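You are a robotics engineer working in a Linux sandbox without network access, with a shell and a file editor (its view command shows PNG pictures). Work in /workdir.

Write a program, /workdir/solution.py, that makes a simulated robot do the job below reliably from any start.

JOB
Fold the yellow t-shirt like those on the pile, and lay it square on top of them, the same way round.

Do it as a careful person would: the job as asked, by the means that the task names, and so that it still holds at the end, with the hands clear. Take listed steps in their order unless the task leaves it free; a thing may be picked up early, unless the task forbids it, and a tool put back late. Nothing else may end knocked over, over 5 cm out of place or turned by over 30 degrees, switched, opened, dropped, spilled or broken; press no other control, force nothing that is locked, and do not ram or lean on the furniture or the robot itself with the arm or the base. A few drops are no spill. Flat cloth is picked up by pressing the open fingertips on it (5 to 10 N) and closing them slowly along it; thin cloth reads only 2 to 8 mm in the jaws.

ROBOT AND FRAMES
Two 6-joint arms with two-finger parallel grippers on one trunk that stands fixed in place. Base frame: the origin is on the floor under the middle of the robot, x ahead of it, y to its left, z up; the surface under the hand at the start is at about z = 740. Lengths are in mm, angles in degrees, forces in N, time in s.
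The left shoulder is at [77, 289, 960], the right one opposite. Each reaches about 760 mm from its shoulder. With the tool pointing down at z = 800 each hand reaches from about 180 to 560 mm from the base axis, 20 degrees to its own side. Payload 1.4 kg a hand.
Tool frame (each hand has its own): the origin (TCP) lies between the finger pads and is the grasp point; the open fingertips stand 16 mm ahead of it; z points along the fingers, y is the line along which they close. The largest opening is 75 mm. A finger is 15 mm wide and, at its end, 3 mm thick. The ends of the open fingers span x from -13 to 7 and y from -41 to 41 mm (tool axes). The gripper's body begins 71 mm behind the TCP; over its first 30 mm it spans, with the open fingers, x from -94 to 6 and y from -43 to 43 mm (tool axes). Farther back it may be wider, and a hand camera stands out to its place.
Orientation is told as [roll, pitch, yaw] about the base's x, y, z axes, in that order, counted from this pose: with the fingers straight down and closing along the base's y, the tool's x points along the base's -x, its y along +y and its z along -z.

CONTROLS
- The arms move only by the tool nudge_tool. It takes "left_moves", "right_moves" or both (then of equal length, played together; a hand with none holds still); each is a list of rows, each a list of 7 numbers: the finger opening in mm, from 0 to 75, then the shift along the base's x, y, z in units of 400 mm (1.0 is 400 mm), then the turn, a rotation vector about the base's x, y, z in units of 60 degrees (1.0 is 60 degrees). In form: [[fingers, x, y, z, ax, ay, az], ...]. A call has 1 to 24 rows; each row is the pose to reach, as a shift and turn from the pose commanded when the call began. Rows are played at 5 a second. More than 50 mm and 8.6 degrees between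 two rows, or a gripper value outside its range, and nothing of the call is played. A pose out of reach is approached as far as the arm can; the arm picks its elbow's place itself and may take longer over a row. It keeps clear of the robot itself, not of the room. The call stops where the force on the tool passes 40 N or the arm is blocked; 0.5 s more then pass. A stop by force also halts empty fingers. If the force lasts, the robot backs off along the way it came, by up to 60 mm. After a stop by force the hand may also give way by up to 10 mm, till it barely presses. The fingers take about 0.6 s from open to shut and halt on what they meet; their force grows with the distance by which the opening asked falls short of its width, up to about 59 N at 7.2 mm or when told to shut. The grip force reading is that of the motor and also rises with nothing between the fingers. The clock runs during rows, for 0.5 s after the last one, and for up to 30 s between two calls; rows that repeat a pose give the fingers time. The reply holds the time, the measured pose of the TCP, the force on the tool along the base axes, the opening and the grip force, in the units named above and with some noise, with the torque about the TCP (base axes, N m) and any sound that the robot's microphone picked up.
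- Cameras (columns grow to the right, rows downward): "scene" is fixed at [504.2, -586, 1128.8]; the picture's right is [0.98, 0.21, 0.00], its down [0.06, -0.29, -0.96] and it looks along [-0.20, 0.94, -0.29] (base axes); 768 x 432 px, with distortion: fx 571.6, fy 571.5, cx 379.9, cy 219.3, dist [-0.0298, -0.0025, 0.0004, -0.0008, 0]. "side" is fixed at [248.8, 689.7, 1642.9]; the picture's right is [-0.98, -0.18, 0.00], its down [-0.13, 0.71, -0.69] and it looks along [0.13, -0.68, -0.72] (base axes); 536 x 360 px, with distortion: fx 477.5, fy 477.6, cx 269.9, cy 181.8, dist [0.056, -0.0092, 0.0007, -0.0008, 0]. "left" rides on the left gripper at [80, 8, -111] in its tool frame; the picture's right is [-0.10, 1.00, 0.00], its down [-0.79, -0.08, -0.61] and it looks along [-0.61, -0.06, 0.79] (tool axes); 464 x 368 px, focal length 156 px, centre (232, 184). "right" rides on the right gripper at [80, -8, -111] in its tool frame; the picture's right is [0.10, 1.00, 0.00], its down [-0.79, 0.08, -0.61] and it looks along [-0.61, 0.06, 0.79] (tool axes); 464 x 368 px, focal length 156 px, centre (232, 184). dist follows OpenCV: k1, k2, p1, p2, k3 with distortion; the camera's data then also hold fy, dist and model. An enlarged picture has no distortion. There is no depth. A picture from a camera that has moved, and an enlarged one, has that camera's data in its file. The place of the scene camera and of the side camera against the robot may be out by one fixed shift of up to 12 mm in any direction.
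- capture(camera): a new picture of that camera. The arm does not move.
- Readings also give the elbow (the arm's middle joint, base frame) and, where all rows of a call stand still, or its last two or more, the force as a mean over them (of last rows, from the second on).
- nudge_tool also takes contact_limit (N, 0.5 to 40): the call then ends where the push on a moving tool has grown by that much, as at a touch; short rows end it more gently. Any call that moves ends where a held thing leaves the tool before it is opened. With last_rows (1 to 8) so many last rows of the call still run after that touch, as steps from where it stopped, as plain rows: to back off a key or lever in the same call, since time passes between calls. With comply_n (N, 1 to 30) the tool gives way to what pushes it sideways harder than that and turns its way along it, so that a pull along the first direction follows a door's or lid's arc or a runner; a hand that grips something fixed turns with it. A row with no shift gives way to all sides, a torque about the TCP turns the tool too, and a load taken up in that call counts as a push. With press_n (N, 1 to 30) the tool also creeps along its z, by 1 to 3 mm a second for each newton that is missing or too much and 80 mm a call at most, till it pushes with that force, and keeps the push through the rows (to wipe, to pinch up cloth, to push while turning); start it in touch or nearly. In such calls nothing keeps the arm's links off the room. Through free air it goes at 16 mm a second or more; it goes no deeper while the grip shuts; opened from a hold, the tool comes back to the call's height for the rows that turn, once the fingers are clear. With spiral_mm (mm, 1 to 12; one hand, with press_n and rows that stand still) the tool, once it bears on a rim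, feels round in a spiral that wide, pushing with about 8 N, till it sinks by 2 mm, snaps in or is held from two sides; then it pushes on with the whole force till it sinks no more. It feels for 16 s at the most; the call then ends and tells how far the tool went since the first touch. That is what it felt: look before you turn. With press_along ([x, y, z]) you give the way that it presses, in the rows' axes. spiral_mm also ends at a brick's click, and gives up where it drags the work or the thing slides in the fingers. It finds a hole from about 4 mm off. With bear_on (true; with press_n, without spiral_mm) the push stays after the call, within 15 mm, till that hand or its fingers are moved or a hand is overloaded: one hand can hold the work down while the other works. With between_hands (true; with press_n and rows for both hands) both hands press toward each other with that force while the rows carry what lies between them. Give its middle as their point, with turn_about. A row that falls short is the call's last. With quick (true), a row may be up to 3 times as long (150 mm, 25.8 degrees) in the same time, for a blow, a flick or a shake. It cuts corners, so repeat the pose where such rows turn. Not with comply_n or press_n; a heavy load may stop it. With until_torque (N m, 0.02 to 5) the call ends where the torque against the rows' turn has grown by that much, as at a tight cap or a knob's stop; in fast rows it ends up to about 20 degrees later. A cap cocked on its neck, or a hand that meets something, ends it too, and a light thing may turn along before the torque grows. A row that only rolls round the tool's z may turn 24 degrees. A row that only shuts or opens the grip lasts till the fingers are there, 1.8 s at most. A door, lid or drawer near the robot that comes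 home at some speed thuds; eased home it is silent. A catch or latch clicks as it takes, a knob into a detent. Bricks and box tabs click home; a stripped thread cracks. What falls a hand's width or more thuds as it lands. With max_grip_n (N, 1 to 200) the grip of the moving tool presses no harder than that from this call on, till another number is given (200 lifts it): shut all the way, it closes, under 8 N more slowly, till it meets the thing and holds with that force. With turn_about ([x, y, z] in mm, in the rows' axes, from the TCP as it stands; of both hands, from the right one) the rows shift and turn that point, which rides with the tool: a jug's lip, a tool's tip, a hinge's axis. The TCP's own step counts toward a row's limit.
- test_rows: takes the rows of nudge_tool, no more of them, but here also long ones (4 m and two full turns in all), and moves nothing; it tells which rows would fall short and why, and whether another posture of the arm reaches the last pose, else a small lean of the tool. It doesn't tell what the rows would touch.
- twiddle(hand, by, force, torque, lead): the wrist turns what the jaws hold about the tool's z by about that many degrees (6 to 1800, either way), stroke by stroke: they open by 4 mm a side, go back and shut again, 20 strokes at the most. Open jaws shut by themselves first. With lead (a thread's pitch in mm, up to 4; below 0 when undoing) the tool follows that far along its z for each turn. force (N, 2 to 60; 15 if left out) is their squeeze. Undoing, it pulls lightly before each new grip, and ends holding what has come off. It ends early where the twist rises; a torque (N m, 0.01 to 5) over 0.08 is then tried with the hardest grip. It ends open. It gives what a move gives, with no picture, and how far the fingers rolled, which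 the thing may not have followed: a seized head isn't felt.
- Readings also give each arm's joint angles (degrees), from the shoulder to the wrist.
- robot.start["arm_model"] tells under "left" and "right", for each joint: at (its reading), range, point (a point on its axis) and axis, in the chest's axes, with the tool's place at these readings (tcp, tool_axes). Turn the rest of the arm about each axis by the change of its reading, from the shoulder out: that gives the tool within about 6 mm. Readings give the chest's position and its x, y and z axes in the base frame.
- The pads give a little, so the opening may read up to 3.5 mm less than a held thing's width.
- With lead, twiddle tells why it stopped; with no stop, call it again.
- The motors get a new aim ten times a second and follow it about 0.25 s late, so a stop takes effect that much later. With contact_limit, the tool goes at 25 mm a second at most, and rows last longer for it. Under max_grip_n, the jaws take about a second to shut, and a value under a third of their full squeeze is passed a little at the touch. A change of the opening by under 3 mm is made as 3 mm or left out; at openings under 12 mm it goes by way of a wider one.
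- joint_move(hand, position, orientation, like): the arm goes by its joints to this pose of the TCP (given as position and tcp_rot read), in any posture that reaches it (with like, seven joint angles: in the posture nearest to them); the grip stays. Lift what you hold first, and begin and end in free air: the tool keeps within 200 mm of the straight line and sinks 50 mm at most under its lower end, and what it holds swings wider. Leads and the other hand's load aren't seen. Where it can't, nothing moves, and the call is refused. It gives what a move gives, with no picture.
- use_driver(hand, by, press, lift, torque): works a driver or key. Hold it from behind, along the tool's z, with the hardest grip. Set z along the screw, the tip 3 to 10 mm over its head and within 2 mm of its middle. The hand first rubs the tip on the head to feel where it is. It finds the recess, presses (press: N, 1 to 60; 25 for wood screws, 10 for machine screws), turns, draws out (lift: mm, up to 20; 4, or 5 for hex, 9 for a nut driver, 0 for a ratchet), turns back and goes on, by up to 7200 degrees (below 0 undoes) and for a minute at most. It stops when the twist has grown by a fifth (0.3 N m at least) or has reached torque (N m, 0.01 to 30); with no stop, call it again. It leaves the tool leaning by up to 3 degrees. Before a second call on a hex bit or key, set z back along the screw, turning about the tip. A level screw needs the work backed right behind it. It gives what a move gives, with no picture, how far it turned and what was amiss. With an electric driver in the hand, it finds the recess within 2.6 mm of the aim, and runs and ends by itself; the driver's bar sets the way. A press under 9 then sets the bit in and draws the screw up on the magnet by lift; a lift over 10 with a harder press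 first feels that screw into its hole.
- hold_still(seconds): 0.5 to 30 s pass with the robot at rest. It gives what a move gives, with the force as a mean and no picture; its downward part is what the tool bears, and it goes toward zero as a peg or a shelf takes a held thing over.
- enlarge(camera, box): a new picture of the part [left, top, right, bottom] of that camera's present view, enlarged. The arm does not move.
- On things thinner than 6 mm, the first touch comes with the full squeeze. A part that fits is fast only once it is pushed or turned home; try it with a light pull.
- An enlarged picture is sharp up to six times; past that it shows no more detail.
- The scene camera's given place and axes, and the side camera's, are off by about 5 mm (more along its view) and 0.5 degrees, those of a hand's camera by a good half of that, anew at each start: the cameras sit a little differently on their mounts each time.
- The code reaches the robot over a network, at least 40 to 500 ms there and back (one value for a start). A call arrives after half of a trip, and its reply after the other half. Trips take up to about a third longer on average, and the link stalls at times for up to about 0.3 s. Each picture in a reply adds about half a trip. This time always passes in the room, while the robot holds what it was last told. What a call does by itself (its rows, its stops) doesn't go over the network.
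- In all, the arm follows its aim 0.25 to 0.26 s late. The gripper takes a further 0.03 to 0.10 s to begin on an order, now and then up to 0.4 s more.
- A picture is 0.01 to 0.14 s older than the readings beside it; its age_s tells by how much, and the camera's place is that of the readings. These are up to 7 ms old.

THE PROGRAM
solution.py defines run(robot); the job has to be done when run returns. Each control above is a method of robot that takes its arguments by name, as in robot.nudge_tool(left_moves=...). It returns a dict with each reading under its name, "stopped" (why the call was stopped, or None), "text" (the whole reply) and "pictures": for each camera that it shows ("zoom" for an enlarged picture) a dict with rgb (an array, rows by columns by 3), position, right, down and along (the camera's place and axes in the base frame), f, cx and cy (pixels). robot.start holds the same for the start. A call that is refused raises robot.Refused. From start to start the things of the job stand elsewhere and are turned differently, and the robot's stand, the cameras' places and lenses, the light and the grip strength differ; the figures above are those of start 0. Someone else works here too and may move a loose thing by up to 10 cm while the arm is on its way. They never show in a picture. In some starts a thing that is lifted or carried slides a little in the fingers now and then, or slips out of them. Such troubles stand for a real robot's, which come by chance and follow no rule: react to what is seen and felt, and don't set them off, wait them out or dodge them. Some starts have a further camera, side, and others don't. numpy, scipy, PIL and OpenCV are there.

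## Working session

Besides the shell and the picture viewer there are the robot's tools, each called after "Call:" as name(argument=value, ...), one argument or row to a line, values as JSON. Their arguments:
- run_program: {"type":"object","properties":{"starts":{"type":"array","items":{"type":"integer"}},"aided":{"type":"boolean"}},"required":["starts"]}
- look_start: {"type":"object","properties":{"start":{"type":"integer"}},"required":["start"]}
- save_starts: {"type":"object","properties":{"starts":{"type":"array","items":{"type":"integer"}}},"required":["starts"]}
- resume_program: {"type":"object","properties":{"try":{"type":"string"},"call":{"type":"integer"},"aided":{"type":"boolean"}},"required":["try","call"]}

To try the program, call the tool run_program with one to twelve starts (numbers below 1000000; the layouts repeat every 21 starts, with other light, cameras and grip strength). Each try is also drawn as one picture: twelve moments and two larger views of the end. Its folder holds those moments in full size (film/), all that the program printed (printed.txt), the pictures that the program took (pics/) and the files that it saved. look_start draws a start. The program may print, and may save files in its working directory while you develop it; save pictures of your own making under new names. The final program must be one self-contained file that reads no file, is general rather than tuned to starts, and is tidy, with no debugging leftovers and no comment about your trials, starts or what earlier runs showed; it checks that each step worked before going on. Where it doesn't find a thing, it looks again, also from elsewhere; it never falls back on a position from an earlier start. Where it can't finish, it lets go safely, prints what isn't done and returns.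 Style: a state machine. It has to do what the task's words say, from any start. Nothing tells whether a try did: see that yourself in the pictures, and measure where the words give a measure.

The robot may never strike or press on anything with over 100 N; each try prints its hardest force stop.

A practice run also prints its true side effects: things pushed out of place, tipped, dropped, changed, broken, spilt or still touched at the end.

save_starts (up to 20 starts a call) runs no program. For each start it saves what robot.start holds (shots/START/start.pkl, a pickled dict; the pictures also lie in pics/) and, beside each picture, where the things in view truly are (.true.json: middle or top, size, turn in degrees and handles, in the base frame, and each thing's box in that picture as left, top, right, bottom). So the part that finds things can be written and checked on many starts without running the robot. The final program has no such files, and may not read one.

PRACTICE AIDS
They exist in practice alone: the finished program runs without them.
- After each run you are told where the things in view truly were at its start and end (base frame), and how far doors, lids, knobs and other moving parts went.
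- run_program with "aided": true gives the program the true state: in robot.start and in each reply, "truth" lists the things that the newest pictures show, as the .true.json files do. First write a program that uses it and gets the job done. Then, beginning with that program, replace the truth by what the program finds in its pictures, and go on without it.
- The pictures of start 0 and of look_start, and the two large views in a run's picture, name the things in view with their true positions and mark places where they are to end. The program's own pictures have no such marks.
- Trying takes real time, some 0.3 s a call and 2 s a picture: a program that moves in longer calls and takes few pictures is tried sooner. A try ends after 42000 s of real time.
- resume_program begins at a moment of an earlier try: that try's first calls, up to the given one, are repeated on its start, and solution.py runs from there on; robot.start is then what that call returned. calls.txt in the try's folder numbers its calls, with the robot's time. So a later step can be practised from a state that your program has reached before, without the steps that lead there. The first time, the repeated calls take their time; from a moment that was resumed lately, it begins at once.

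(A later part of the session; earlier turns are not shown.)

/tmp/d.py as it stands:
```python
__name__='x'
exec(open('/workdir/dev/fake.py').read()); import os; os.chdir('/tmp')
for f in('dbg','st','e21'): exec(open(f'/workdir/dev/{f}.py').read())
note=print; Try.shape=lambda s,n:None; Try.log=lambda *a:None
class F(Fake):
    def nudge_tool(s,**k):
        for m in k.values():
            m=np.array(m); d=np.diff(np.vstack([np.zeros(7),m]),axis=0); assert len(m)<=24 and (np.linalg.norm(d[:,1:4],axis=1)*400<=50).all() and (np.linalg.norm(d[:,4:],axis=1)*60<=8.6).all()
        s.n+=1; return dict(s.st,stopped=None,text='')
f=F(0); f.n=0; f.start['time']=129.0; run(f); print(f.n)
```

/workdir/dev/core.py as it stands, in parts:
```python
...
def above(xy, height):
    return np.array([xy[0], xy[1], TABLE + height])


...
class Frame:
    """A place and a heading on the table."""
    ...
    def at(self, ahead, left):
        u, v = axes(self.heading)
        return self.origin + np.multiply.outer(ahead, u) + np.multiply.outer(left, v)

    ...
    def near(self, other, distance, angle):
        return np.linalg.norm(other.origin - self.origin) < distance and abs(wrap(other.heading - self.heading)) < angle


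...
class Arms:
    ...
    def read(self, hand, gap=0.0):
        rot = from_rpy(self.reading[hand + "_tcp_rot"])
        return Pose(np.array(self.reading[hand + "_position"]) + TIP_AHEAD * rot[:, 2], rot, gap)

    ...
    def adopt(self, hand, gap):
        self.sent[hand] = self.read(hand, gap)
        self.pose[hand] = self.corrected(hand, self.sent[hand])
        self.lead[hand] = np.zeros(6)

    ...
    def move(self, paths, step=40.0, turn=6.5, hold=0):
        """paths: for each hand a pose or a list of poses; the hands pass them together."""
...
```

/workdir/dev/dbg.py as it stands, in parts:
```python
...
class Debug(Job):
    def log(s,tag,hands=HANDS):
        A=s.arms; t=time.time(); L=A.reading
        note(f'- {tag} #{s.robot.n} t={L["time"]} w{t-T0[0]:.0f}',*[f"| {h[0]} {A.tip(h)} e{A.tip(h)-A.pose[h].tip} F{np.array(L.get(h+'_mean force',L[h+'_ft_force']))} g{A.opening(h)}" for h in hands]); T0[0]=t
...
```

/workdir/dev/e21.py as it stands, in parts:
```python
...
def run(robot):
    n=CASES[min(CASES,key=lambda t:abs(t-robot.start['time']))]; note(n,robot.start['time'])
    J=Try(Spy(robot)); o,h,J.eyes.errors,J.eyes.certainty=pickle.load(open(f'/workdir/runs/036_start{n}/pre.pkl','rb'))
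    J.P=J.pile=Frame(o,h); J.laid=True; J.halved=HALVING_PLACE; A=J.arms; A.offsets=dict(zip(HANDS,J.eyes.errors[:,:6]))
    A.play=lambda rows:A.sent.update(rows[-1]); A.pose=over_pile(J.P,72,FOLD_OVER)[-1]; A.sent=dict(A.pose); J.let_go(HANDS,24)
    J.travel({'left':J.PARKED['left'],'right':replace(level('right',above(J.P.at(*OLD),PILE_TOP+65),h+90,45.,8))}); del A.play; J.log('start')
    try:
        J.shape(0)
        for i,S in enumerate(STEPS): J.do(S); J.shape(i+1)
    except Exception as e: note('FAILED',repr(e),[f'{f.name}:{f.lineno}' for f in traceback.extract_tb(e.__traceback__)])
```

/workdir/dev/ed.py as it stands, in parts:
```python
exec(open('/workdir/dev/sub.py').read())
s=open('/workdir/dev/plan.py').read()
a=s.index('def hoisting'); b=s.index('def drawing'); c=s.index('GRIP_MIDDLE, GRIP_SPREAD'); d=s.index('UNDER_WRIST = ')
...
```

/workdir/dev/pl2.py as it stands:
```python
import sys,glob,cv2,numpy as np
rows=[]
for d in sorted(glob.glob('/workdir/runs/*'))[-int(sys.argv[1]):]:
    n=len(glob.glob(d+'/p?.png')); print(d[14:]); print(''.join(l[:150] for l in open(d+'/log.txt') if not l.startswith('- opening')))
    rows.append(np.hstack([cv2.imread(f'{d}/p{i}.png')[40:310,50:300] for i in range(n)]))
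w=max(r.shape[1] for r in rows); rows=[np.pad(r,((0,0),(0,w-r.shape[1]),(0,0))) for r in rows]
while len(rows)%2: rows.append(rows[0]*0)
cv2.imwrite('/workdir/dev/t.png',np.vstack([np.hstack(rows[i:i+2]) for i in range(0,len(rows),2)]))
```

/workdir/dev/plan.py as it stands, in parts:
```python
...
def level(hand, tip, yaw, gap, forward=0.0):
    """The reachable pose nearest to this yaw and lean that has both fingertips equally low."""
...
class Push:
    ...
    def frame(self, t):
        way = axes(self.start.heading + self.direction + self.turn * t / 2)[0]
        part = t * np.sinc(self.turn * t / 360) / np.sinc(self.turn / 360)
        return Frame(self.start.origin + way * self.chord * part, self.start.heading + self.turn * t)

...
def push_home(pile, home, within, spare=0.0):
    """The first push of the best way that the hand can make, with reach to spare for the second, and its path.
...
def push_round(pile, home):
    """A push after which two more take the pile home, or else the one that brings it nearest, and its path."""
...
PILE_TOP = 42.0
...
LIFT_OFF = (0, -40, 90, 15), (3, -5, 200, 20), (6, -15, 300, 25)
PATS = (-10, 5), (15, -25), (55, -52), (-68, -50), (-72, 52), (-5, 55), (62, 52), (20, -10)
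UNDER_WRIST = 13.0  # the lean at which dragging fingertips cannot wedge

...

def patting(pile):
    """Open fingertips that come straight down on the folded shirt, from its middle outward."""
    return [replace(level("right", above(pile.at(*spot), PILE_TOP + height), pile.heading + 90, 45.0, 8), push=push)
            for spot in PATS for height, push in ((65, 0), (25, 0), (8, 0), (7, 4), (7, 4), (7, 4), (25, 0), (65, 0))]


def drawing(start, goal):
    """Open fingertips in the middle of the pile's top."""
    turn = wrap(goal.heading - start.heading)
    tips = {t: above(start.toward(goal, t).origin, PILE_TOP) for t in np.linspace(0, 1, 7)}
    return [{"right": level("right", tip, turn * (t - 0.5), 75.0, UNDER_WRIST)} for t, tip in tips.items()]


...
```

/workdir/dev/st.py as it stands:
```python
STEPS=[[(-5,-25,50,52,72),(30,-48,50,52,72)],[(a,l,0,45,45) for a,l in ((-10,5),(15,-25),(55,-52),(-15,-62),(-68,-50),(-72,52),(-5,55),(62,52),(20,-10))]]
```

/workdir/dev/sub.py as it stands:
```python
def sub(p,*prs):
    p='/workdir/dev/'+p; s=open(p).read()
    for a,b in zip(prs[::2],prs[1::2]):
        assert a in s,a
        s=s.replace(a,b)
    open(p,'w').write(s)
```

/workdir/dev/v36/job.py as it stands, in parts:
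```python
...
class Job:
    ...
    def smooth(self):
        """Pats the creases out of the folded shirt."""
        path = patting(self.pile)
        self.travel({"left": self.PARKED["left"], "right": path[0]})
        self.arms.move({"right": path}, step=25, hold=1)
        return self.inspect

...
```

Call:
resume_program(
  try="036_start8400",
  call=71,
  aided=true,
)

```text
start 8400: the program ran to its end; ended at 236 s after 15 calls; force stops 0; side effects: tee pile was pushed out of place; picture: runs/039_start8400/film.png
truly, at the start (base frame, mm): yellow t-shirt middle [469.0, 71.0, 742.0], its own corners (two of the hem, then the upper outer ends) [[229.0, 225.0, 742.0], [247.0, -107.0, 742.0], [597.0, -175.0, 743.0], [571.0, 329.0, 743.0]], the middle of its top edge [672.0, 82.0, 742.0], 100% lying open
truly, at the end (base frame, mm): yellow t-shirt middle [436.0, -186.0, 795.0], its own corners (two of the hem, then the upper outer ends) [[452.0, -275.0, 783.0], [438.0, -292.0, 783.0], [467.0, -156.0, 791.0], [409.0, -239.0, 782.0]], the middle of its top edge [479.0, -286.0, 790.0], 27% lying open; folded yellow t-shirt middle [435.0, -191.0, 771.0], turned -152.0 degrees; folded yellow t-shirt middle [434.0, -188.0, 750.0], turned -152.0 degrees
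```

Call:
resume_program(
  try="036_start31503",
  call=63,
  aided=true,
)

```text
start 31503: the program ran to its end; ended at 229 s after 15 calls; force stops 0; side effects: tee pile was pushed out of place; picture: runs/040_start31503/film.png
truly, at the start (base frame, mm): yellow t-shirt middle [546.0, 49.0, 742.0], its own corners (two of the hem, then the upper outer ends) [[313.0, 213.0, 742.0], [317.0, -120.0, 742.0], [664.0, -202.0, 743.0], [658.0, 302.0, 743.0]], the middle of its top edge [749.0, 51.0, 742.0], 100% lying open; folded yellow t-shirt middle [378.0, -323.0, 771.0], turned -71.0 degrees; folded yellow t-shirt middle [376.0, -317.0, 750.0], turned -74.0 degrees
truly, at the end (base frame, mm): yellow t-shirt middle [421.0, -182.0, 794.0], its own corners (two of the hem, then the upper outer ends) [[432.0, -260.0, 783.0], [408.0, -298.0, 783.0], [455.0, -192.0, 794.0], [390.0, -206.0, 782.0]], the middle of its top edge [475.0, -280.0, 786.0], 28% lying open; folded yellow t-shirt middle [430.0, -192.0, 771.0], turned -154.0 degrees; folded yellow t-shirt middle [428.0, -189.0, 750.0], turned -156.0 degrees
```

```bash
cd /workdir; python3 dev/pl2.py 4
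```

```text
037_start8416
8416 129.0
- start #0 t=129.0 w0 | l [328. 331. 981.] e[-2.  1.  1.] F[-0.  0. -3.] g74.7 | r [ 420. -245.  846.] e[-16. -56.  -1.] F[ 7.  1. -0.] g45.1
V 0 cor [  82.  -87.   21.   84.   67.   11. -122.   83.   29. -117.  -89.   18.] neck [83. -8.] 795.0 821.0 0.27 slab (-0 0 0)
V 1 cor [  84.  -87.   14.   84.   68.   11. -122.   83.   29. -117.  -88.   18.] neck [84. -5.] 795.0 821.0 0.27 slab (-0 0 0)
V 2 cor [  83.  -89.   13.   84.   68.   10. -122.   83.   29. -117.  -89.   18.] neck [85. -4.] 794.0 821.0 0.27 slab (-0 0 0)

038_start8410
8410 184.6
- start #0 t=184.6 w0 | l [327. 329. 981.] e[-3. -1.  1.] F[ 4.  0. -1.] g74.5 | r [ 418. -245.  846.] e[-16. -61.  -1.] F[ 7.  1. -0.] g45.2
V 0 cor [  75.  -99.   13.  103.   89.    3. -107.   86.   26. -106.  -76.   19.] neck [97. -6.] 794.0 825.0 0.26 slab (3 -1 0)
V 1 cor [  78. -100.    9.  107.   85.   10. -107.   86.   26. -106.  -76.   19.] neck [101.  -3.] 794.0 825.0 0.27 slab (3 -1 0)
V 2 cor [  78. -102.    7.  107.   85.   10. -107.   86.   27. -107.  -77.   19.] neck [102.  -4.] 794.0 825.0 0.27 slab (3 -1 0)

039_start8400
8400 183.5
- start #0 t=183.5 w0 | l [326. 331. 979.] e[-4.  1. -1.] F[ 2.  0. -1.] g74.8 | r [ 421. -240.  843.] e[-16. -60.  -4.] F[ 7.  2. -2.] g45.4
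V 0 cor [ 89. -84.   9. 103.  90.   7. -98.  83.  32. -99. -74.  28.] neck [ 99. -10.] 795.0 824.0 0.26 slab (-1 -2 0)
V 1 cor [ 91. -83.   5. 103.  91.   5. -98.  83.  32. -99. -74.  28.] neck [102.  -6.] 795.0 824.0 0.26 slab (-1 -2 0)
V 2 cor [ 85. -91.   9. 103.  93.   3. -97.  82.  34. -88. -85.  26.] neck [105.  -6.] 795.0 825.0 0.27 slab (-1 -2 0)

040_start31503
31503 174.5
- start #0 t=174.5 w0 | l [326. 331. 979.] e[-4.  1. -1.] F[ 0.  0. -3.] g74.9 | r [ 419. -240.  845.] e[-16. -60.  -2.] F[ 7.  2. -0.] g45.9
V 0 cor [  81.  -95.   26.   95.   85.   19. -111.   82.   23. -103.  -77.   27.] neck [96. -2.] 795.0 824.0 0.27 slab (-1 -6 -1)
V 1 cor [  84.  -98.   20.   94.   86.   19. -111.   82.   23. -103.  -77.   27.] neck [97.  1.] 795.0 824.0 0.27 slab (-1 -6 -1)
V 2 cor [  85. -102.   11.   95.   88.   18. -111.   82.   24. -102.  -77.   28.] neck [99.  2.] 794.0 823.0 0.28 slab (-1 -6 -1)
```

View /workdir/dev/t.png

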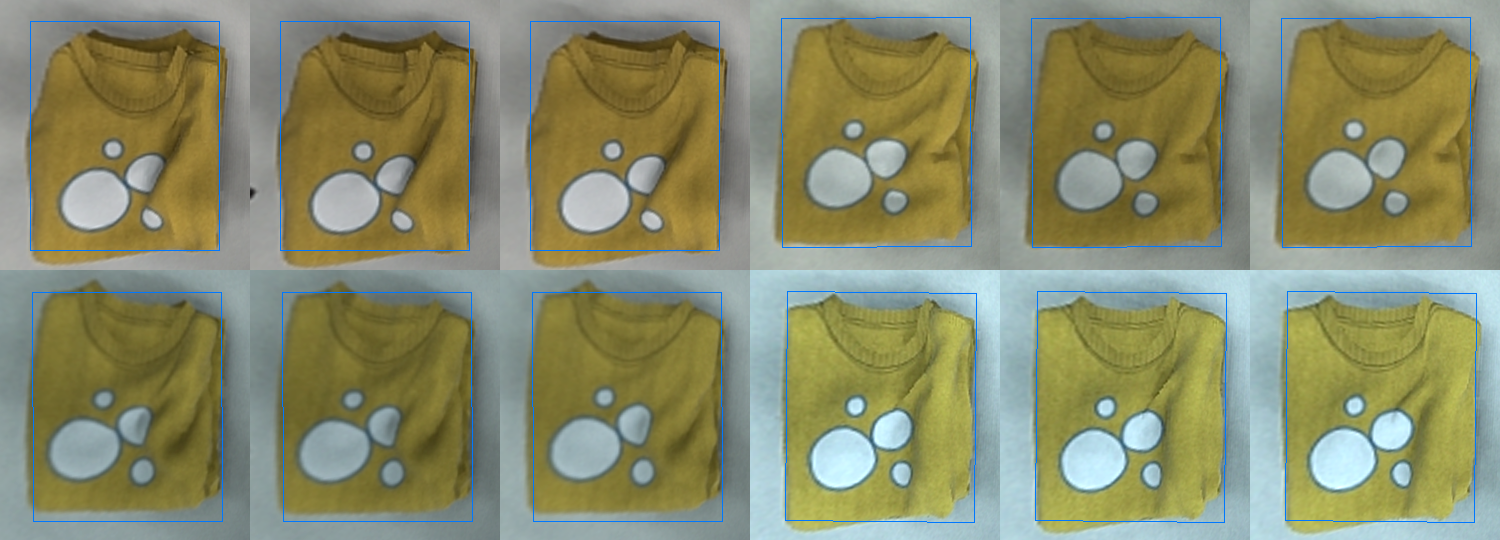

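```bash
cd /workdir; export OMP_NUM_THREADS=1 OPENBLAS_NUM_THREADS=1; python3 - <<'E'
s=open('/workdir/dev/e21.py').read()
s=s.replace("; del A.play; J.log('start')","""
    calls=[]; A.play=lambda rows:calls.append(rows[-1])
    A.move({'right':[replace(level('right',above(J.P.at(*spot),PILE_TOP+z),h+90,45.,8),push=p) for spot in ((-10,5),(15,-25),(55,-52),(-68,-50)) for z,p in ((65,0),(25,0),(8,0),(7,4),(7,4),(7,4),(25,0),(65,0))]},step=25)
    del A.play; A.adopt('right',45.); A.sent.update(calls[0]); note('sent-read',A.sent['right'].tip-A.read('right').tip)""")
open('/workdir/dev/e21.py','w').write(s)
E
python3 /tmp/d.py; dev/mk.sh dev/core.py dev/see.py dev/plan.py dev/job.py dev/dbg.py dev/st.py dev/e21.py
```

```text
8416 129.0
sent-read [  96. -159.  -84.]
9
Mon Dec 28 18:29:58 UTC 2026
```

Call:
resume_program(
  try="036_start31503",
  call=63,
  aided=true,
)

```text
start 31503: the program ran to its end; ended at 230 s after 15 calls; force stops 0; side effects: tee pile was pushed out of place; picture: runs/041_start31503/film.png
truly, at the start (base frame, mm): yellow t-shirt middle [546.0, 49.0, 742.0], its own corners (two of the hem, then the upper outer ends) [[313.0, 213.0, 742.0], [317.0, -120.0, 742.0], [664.0, -202.0, 743.0], [658.0, 302.0, 743.0]], the middle of its top edge [749.0, 51.0, 742.0], 100% lying open; folded yellow t-shirt middle [378.0, -323.0, 771.0], turned -71.0 degrees; folded yellow t-shirt middle [376.0, -317.0, 750.0], turned -74.0 degrees
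truly, at the end (base frame, mm): yellow t-shirt middle [422.0, -182.0, 793.0], its own corners (two of the hem, then the upper outer ends) [[433.0, -260.0, 783.0], [408.0, -298.0, 783.0], [455.0, -192.0, 794.0], [390.0, -206.0, 782.0]], the middle of its top edge [479.0, -280.0, 786.0], 28% lying open; folded yellow t-shirt middle [430.0, -192.0, 771.0], turned -154.0 degrees; folded yellow t-shirt middle [428.0, -189.0, 750.0], turned -156.0 degrees
```

```bash
cd /workdir; python3 dev/pl2.py 1
```

```text
041_start31503
31503 174.5
sent-read [-2.  0.  5.]
V 0 cor [  81.  -95.   26.   95.   85.   19. -111.   82.   23. -103.  -77.   27.] neck [96. -2.] 795.0 824.0 0.27 slab (-1 -6 -1)
V 1 cor [  88.  -87.   18.   95.   93.   16. -111.   82.   23. -103.  -76.   30.] neck [100.   5.] 794.0 823.0 0.28 slab (-1 -6 -1)
V 2 cor [  81.  -96.   20.   95.   95.   14. -120.   76.   22. -102.  -78.   25.] neck [101.   5.] 793.0 817.0 0.28 slab (-1 -6 -1)
```

View /workdir/dev/t.png

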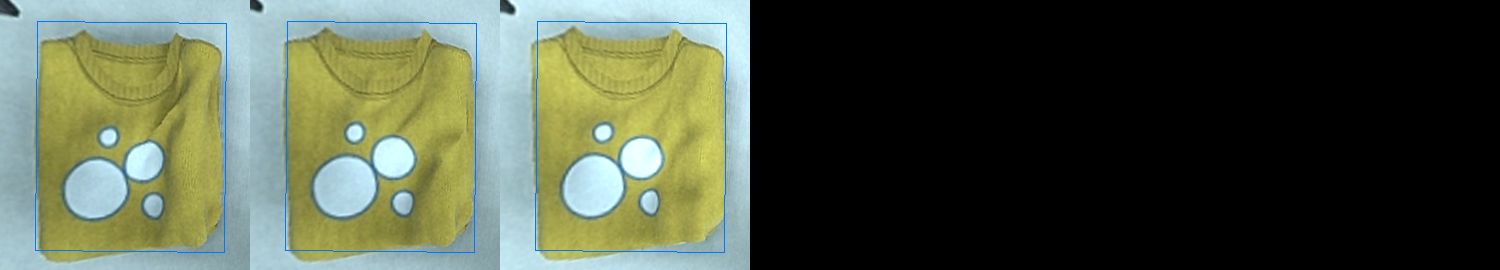

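Call:
resume_program(
  try="036_start8416",
  call=47,
  aided=true,
)

```text
start 8416: the program ran to its end; ended at 182 s after 15 calls; force stops 0; side effects: tee pile was pushed out of place; picture: runs/042_start8416/film.png
truly, at the start (base frame, mm): yellow t-shirt middle [471.0, 116.0, 742.0], its own corners (two of the hem, then the upper outer ends) [[214.0, 239.0, 742.0], [272.0, -88.0, 742.0], [628.0, -112.0, 743.0], [540.0, 384.0, 743.0]], the middle of its top edge [671.0, 151.0, 742.0], 100% lying open; folded yellow t-shirt middle [344.0, -319.0, 771.0], turned -120.0 degrees; folded yellow t-shirt middle [342.0, -310.0, 750.0], turned -122.0 degrees
truly, at the end (base frame, mm): yellow t-shirt middle [427.0, -180.0, 793.0], its own corners (two of the hem, then the upper outer ends) [[440.0, -263.0, 783.0], [436.0, -298.0, 784.0], [468.0, -180.0, 798.0], [416.0, -222.0, 783.0]], the middle of its top edge [476.0, -280.0, 788.0], 28% lying open; folded yellow t-shirt middle [436.0, -200.0, 771.0], turned -155.0 degrees; folded yellow t-shirt middle [436.0, -197.0, 750.0], turned -157.0 degrees
```

Call:
resume_program(
  try="036_start8410",
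  call=64,
  aided=true,
)

```text
start 8410: the program ran to its end; ended at 243 s after 15 calls; force stops 0; side effects: tee pile was pushed out of place; picture: runs/043_start8410/film.png
truly, at the start (base frame, mm): yellow t-shirt middle [434.0, -86.0, 742.0], its own corners (two of the hem, then the upper outer ends) [[187.0, 56.0, 742.0], [221.0, -275.0, 742.0], [574.0, -325.0, 743.0], [521.0, 177.0, 743.0]], the middle of its top edge [636.0, -64.0, 742.0], 100% lying open; folded yellow t-shirt middle [433.0, -454.0, 771.0], turned -79.0 degrees; folded yellow t-shirt middle [432.0, -445.0, 750.0], turned -82.0 degrees
truly, at the end (base frame, mm): yellow t-shirt middle [435.0, -189.0, 792.0], its own corners (two of the hem, then the upper outer ends) [[469.0, -272.0, 783.0], [451.0, -284.0, 783.0], [491.0, -197.0, 791.0], [397.0, -238.0, 783.0]], the middle of its top edge [481.0, -292.0, 783.0], 28% lying open; folded yellow t-shirt middle [436.0, -199.0, 771.0], turned -152.0 degrees; folded yellow t-shirt middle [434.0, -195.0, 750.0], turned -155.0 degrees
```

Call:
resume_program(
  try="036_start8400",
  call=71,
  aided=true,
)

```text
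start 8400: the program ran to its end; ended at 236 s after 15 calls; force stops 0; side effects: tee pile was pushed out of place; picture: runs/044_start8400/film.png
truly, at the start (base frame, mm): yellow t-shirt middle [469.0, 71.0, 742.0], its own corners (two of the hem, then the upper outer ends) [[229.0, 225.0, 742.0], [247.0, -107.0, 742.0], [597.0, -175.0, 743.0], [571.0, 329.0, 743.0]], the middle of its top edge [672.0, 82.0, 742.0], 100% lying open
truly, at the end (base frame, mm): yellow t-shirt middle [437.0, -186.0, 793.0], its own corners (two of the hem, then the upper outer ends) [[457.0, -274.0, 783.0], [438.0, -292.0, 783.0], [467.0, -156.0, 791.0], [409.0, -239.0, 783.0]], the middle of its top edge [483.0, -286.0, 787.0], 27% lying open; folded yellow t-shirt middle [435.0, -191.0, 771.0], turned -152.0 degrees; folded yellow t-shirt middle [434.0, -188.0, 750.0], turned -152.0 degrees
```

```bash
cd /workdir; python3 dev/pl2.py 3
```

```text
042_start8416
8416 129.0
sent-read [-4. -3.  4.]
V 0 cor [  82.  -87.   21.   84.   67.   11. -122.   83.   29. -117.  -89.   18.] neck [83. -8.] 795.0 821.0 0.27 slab (-0 0 0)
V 1 cor [  83.  -87.    2.   84.   70.    9. -121.   84.   18. -117.  -89.   17.] neck [89.  1.] 794.0 820.0 0.28 slab (-0 0 0)
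V 2 cor [  83.  -89.   12.  102.   55.   23. -120.   85.   15. -118.  -90.   14.] neck [89.  2.] 793.0 812.0 0.28 slab (-0 0 0)

043_start8410
8410 184.6
sent-read [-1.  1.  4.]
V 0 cor [  75.  -99.   13.  103.   89.    3. -107.   86.   26. -106.  -76.   19.] neck [97. -6.] 794.0 825.0 0.26 slab (3 -1 0)
V 1 cor [  79.  -97.   12.  108.   86.   10. -107.   86.   26. -106.  -76.   19.] neck [103.  -3.] 794.0 825.0 0.27 slab (3 -1 0)
V 2 cor [  79. -100.    9.  107.   86.    9. -107.   88.   21. -110.  -76.   17.] neck [103.  -4.] 792.0 814.0 0.28 slab (4 -0 0)

044_start8400
8400 183.5
sent-read [-1. -0.  6.]
V 0 cor [ 89. -84.   9. 103.  90.   7. -98.  83.  32. -99. -74.  28.] neck [ 99. -10.] 795.0 824.0 0.26 slab (-1 -2 0)
V 1 cor [ 92. -81.   7. 103.  94.   2. -96.  83.  33. -86. -87.  15.] neck [106.  -2.] 794.0 824.0 0.27 slab (-1 -2 0)
V 2 cor [ 92. -83.   4. 111.  88.  15. -96.  85.  25. -91. -85.  24.] neck [106.  -2.] 793.0 816.0 0.27 slab (-1 -2 0)
```

View /workdir/dev/t.png

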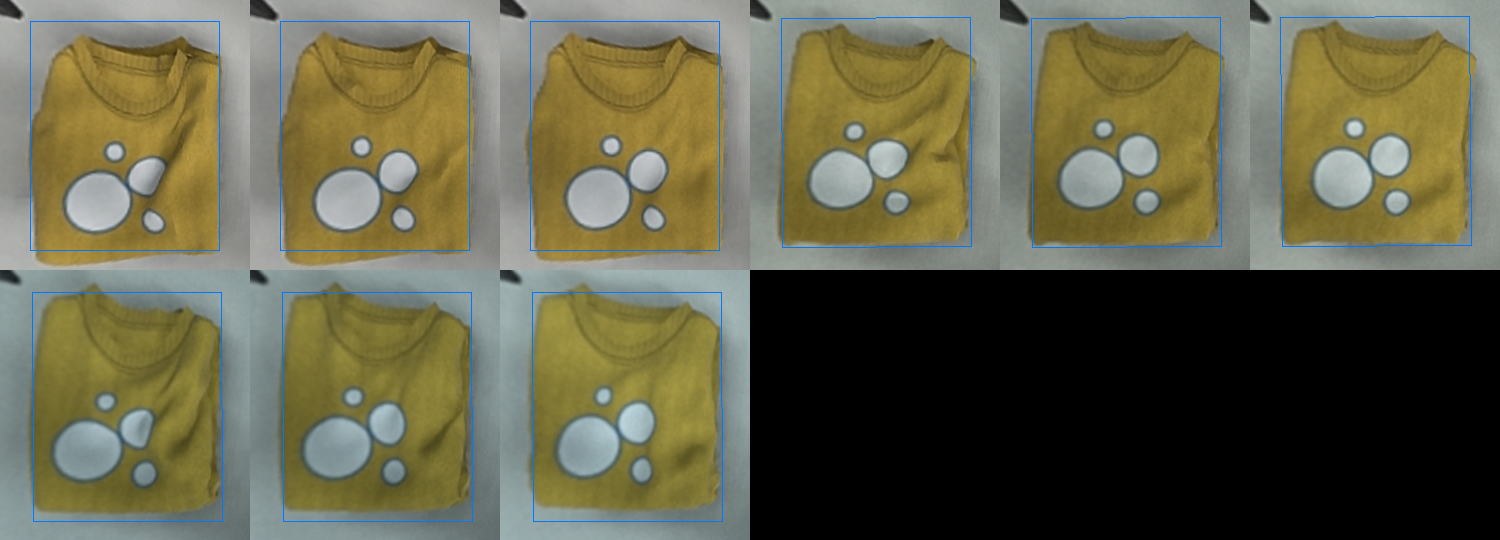

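```bash
cd /workdir; export OMP_NUM_THREADS=1 OPENBLAS_NUM_THREADS=1; python3 - <<'E'
exec(open('/workdir/dev/sub.py').read())
s=open('/workdir/dev/plan.py').read()
old=s[s.index('def patting'):s.index('def drawing')]
sub('plan.py',old,'''def touching(pile, spot, yaw, gaps):
    """Fingertips that come straight down on the folded shirt, go through these openings there and rise again."""
    stations = [(height, push, gaps[0]) for height, push in ((65, 0), (25, 0), (8, 0), (7, 4), (7, 4))]
    stations += [(7, 3.5, gap) for gap in gaps[1:]] + [(25, 0, gaps[-1]), (65, 0, gaps[-1])]
    return [replace(level("right", above(pile.at(*spot), PILE_TOP + height), pile.heading + yaw, gap, 8), push=push)
            for height, push, gap in stations]


def smoothing(pile):
    """Opens the fingers astride the creases that the grips leave, then pats the shirt from its middle outward."""
    stretches = [pose for spot in CREASES for pose in touching(pile, spot, 140, (52, 59, 65, 72, 72, 72))]
    return stretches + [pose for spot in PATS for pose in touching(pile, spot, 90, (45, 45))]


''',
'PATS = (-10, 5), (15, -25), (55, -52), (-68, -50), (-72, 52), (-5, 55), (62, 52), (20, -10)\n',
'''CREASES = (-5, -25), (30, -48), (-38, -42)  # (ahead, left) on the pile, like the places that are patted
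PATS = (-10, 5), (15, -25), (55, -52), (-15, -62), (-68, -50), (-72, 52), (-5, 55), (62, 52), (20, -10)
''')
sub('job.py','patting(self.pile)','smoothing(self.pile)','"""Pats the creases out of the folded shirt."""','"""Stretches and pats the creases out of the folded shirt."""')
E
python3 dev/fake.py 0 5 11 19 20; echo; dev/mk.sh dev/core.py dev/see.py dev/plan.py dev/job.py; awk 'length>120' solution.py; sed -n '/^def bounds_for/,/^# ---.* folding/p' solution.py; python3 - <<'E'
import types,sys,numpy as np
m=types.ModuleType('m'); sys.modules['m']=m; exec(open('/workdir/solution.py').read(),m.__dict__)
home=m.Frame(np.array([546.,-257.3]),13.); F=m.Frame(np.array([437.,-203]),-65.)
for n in range(6):
    if F.near(home,22+4*n,14+2*n): break
    r=m.push_home(F,home,2.6,20) or m.push_home(F,home,2.6) or m.push_round(F,home); F=r[0].frame(1); print(r[0].direction,round(r[0].chord),round(r[0].turn),F.origin.round(),round(F.heading))
print([n%21 for n in (52511,63011,52504,52505,52506,52507,52508,52509,52512,52513,52519,63016)])
E
```

```text
0 192 [ 3.  2. 24. 45.] 2; 5 189 [ 3.  2. 24. 45.] 3; 11 206 [ 4.  2. 24. 45.] 3; 19 196 [ 3.  2. 24. 45.] 3; 20 176 [ 4.  2. 24. 42.] 2; 
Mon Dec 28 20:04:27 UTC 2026
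def bounds_for(pile, home):
    """The least x and y for the pile's corners, which keep it clear of the trunk and on the table."""
    return np.array([min(185, home.at(*PILE_CORNERS.T)[:, 0].min() - 15),
                     min(-470, home.origin[1] - 175, pile.at(*PILE_CORNERS.T)[:, 1].min())])


def push_home(pile, home, within, spare=0.0):
    """The first push of the best way that the hand can make, with reach to spare for the second, and its path.

    The way ends a little short of the pile's home, because too far is hard to mend.
    """
    bounds, possible = bounds_for(pile, home), {}
    for first, *others in islice(push_pairs(pile, home.toward(FOLDING_PLACE, 0.04), within), 6000):
        key = first.direction, first.chord, first.turn
        if key not in possible:
            possible[key] = first.path(bounds, 2)
        others += [replace(push, start=Frame(push.start.origin + [spare, 0], push.start.heading)) for push in others]
        if possible[key] and all(push.path(bounds, 2) for push in others) and (path := first.path(bounds, 8)):
            return first, path
    return None


def push_round(pile, home):
    """A push after which two more take the pile home, or else the one that brings it nearest, and its path."""
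    def remaining(push):
        end = push.frame(1)
        return how_far(np.linalg.norm(home.origin - end.origin), wrap(home.heading - end.heading))

    pushes = [Push(pile, side, chord, turn) for side in PUSH_SIDES for chord in (45, 70, 90, 140, 200)
              for turn in range(-64, 65, 8) if chord >= shortest(side, turn)]
    paths = ((push, push.path(bounds_for(pile, home), 8)) for push in sorted(pushes, key=remaining))
    options = list(islice(((push, path) for push, path in paths if path), 30))
    leading_home = ((push, path) for push, path in options if push_home(push.frame(1), home, 1.8))
    return next(chain(leading_home, options), None)


# ------------------------------------------------------------------ folding
315.0 90 32 [ 431. -293.] -33
90.0 130 40 [ 460. -166.] 7
315.0 100 -8 [ 534. -233.] -1
[11, 11, 4, 5, 6, 7, 8, 9, 12, 13, 19, 16]
```

```bash
cd /workdir; ls; wc -l solution.py; python3 -c "import ast;ast.parse(open('solution.py').read())"; ls dev
```

```text
__pycache__
dev
pics
runs
shots
solution.py
start0
1100 solution.py
a7.py
a7b.py
a7c.py
cal.py
cal2.py
cal3.py
cal4.py
cal5.py
cc.py
core.py
cr.py
dbg.py
dp.py
e1.py
e10.py
e11.py
e12.py
e13.py
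e14.py
e15.py
e16.py
e17.py
e18.py
e19.py
e2.py
e20.py
e21.py
e3.py
e4.py
e5.py
e6.py
e7.py
e8.py
e9.py
ed.py
ex.py
fake.py
fin.py
fk.py
fs.py
geo.py
hs.py
hv.py
insp.py
jc.py
jc2.py
jc3.py
jc4.py
jc5.py
jc6.py
jc7.py
job.py
kin.py
lg.sh
lib0.py
m_right.png
m_scene.png
m_side.png
mc.py
mid.py
mk.sh
mm.py
mo.py
mont.py
ol.py
pl.py
pl2.py
plan.py
pm.py
pp.py
pp2.py
pt.py
pv.py
r1.py
r2.py
r3.py
rp.py
rv.py
rw.py
s1.py
s2.py
s3.py
s4.py
see.py
see0.py
seq.py
sm.py
st.py
sub.py
summ.py
sv.py
t.png
t2.png
tl.py
truth_036.txt
v14
v16
v19
v22
v25
v28
v33
v36
vt.py
vt1.py
vt2.py
vt3.py
vt4.py
vt5.py
vt6.py
vt7.py
vt8.py
vt9.py
vv.py
```

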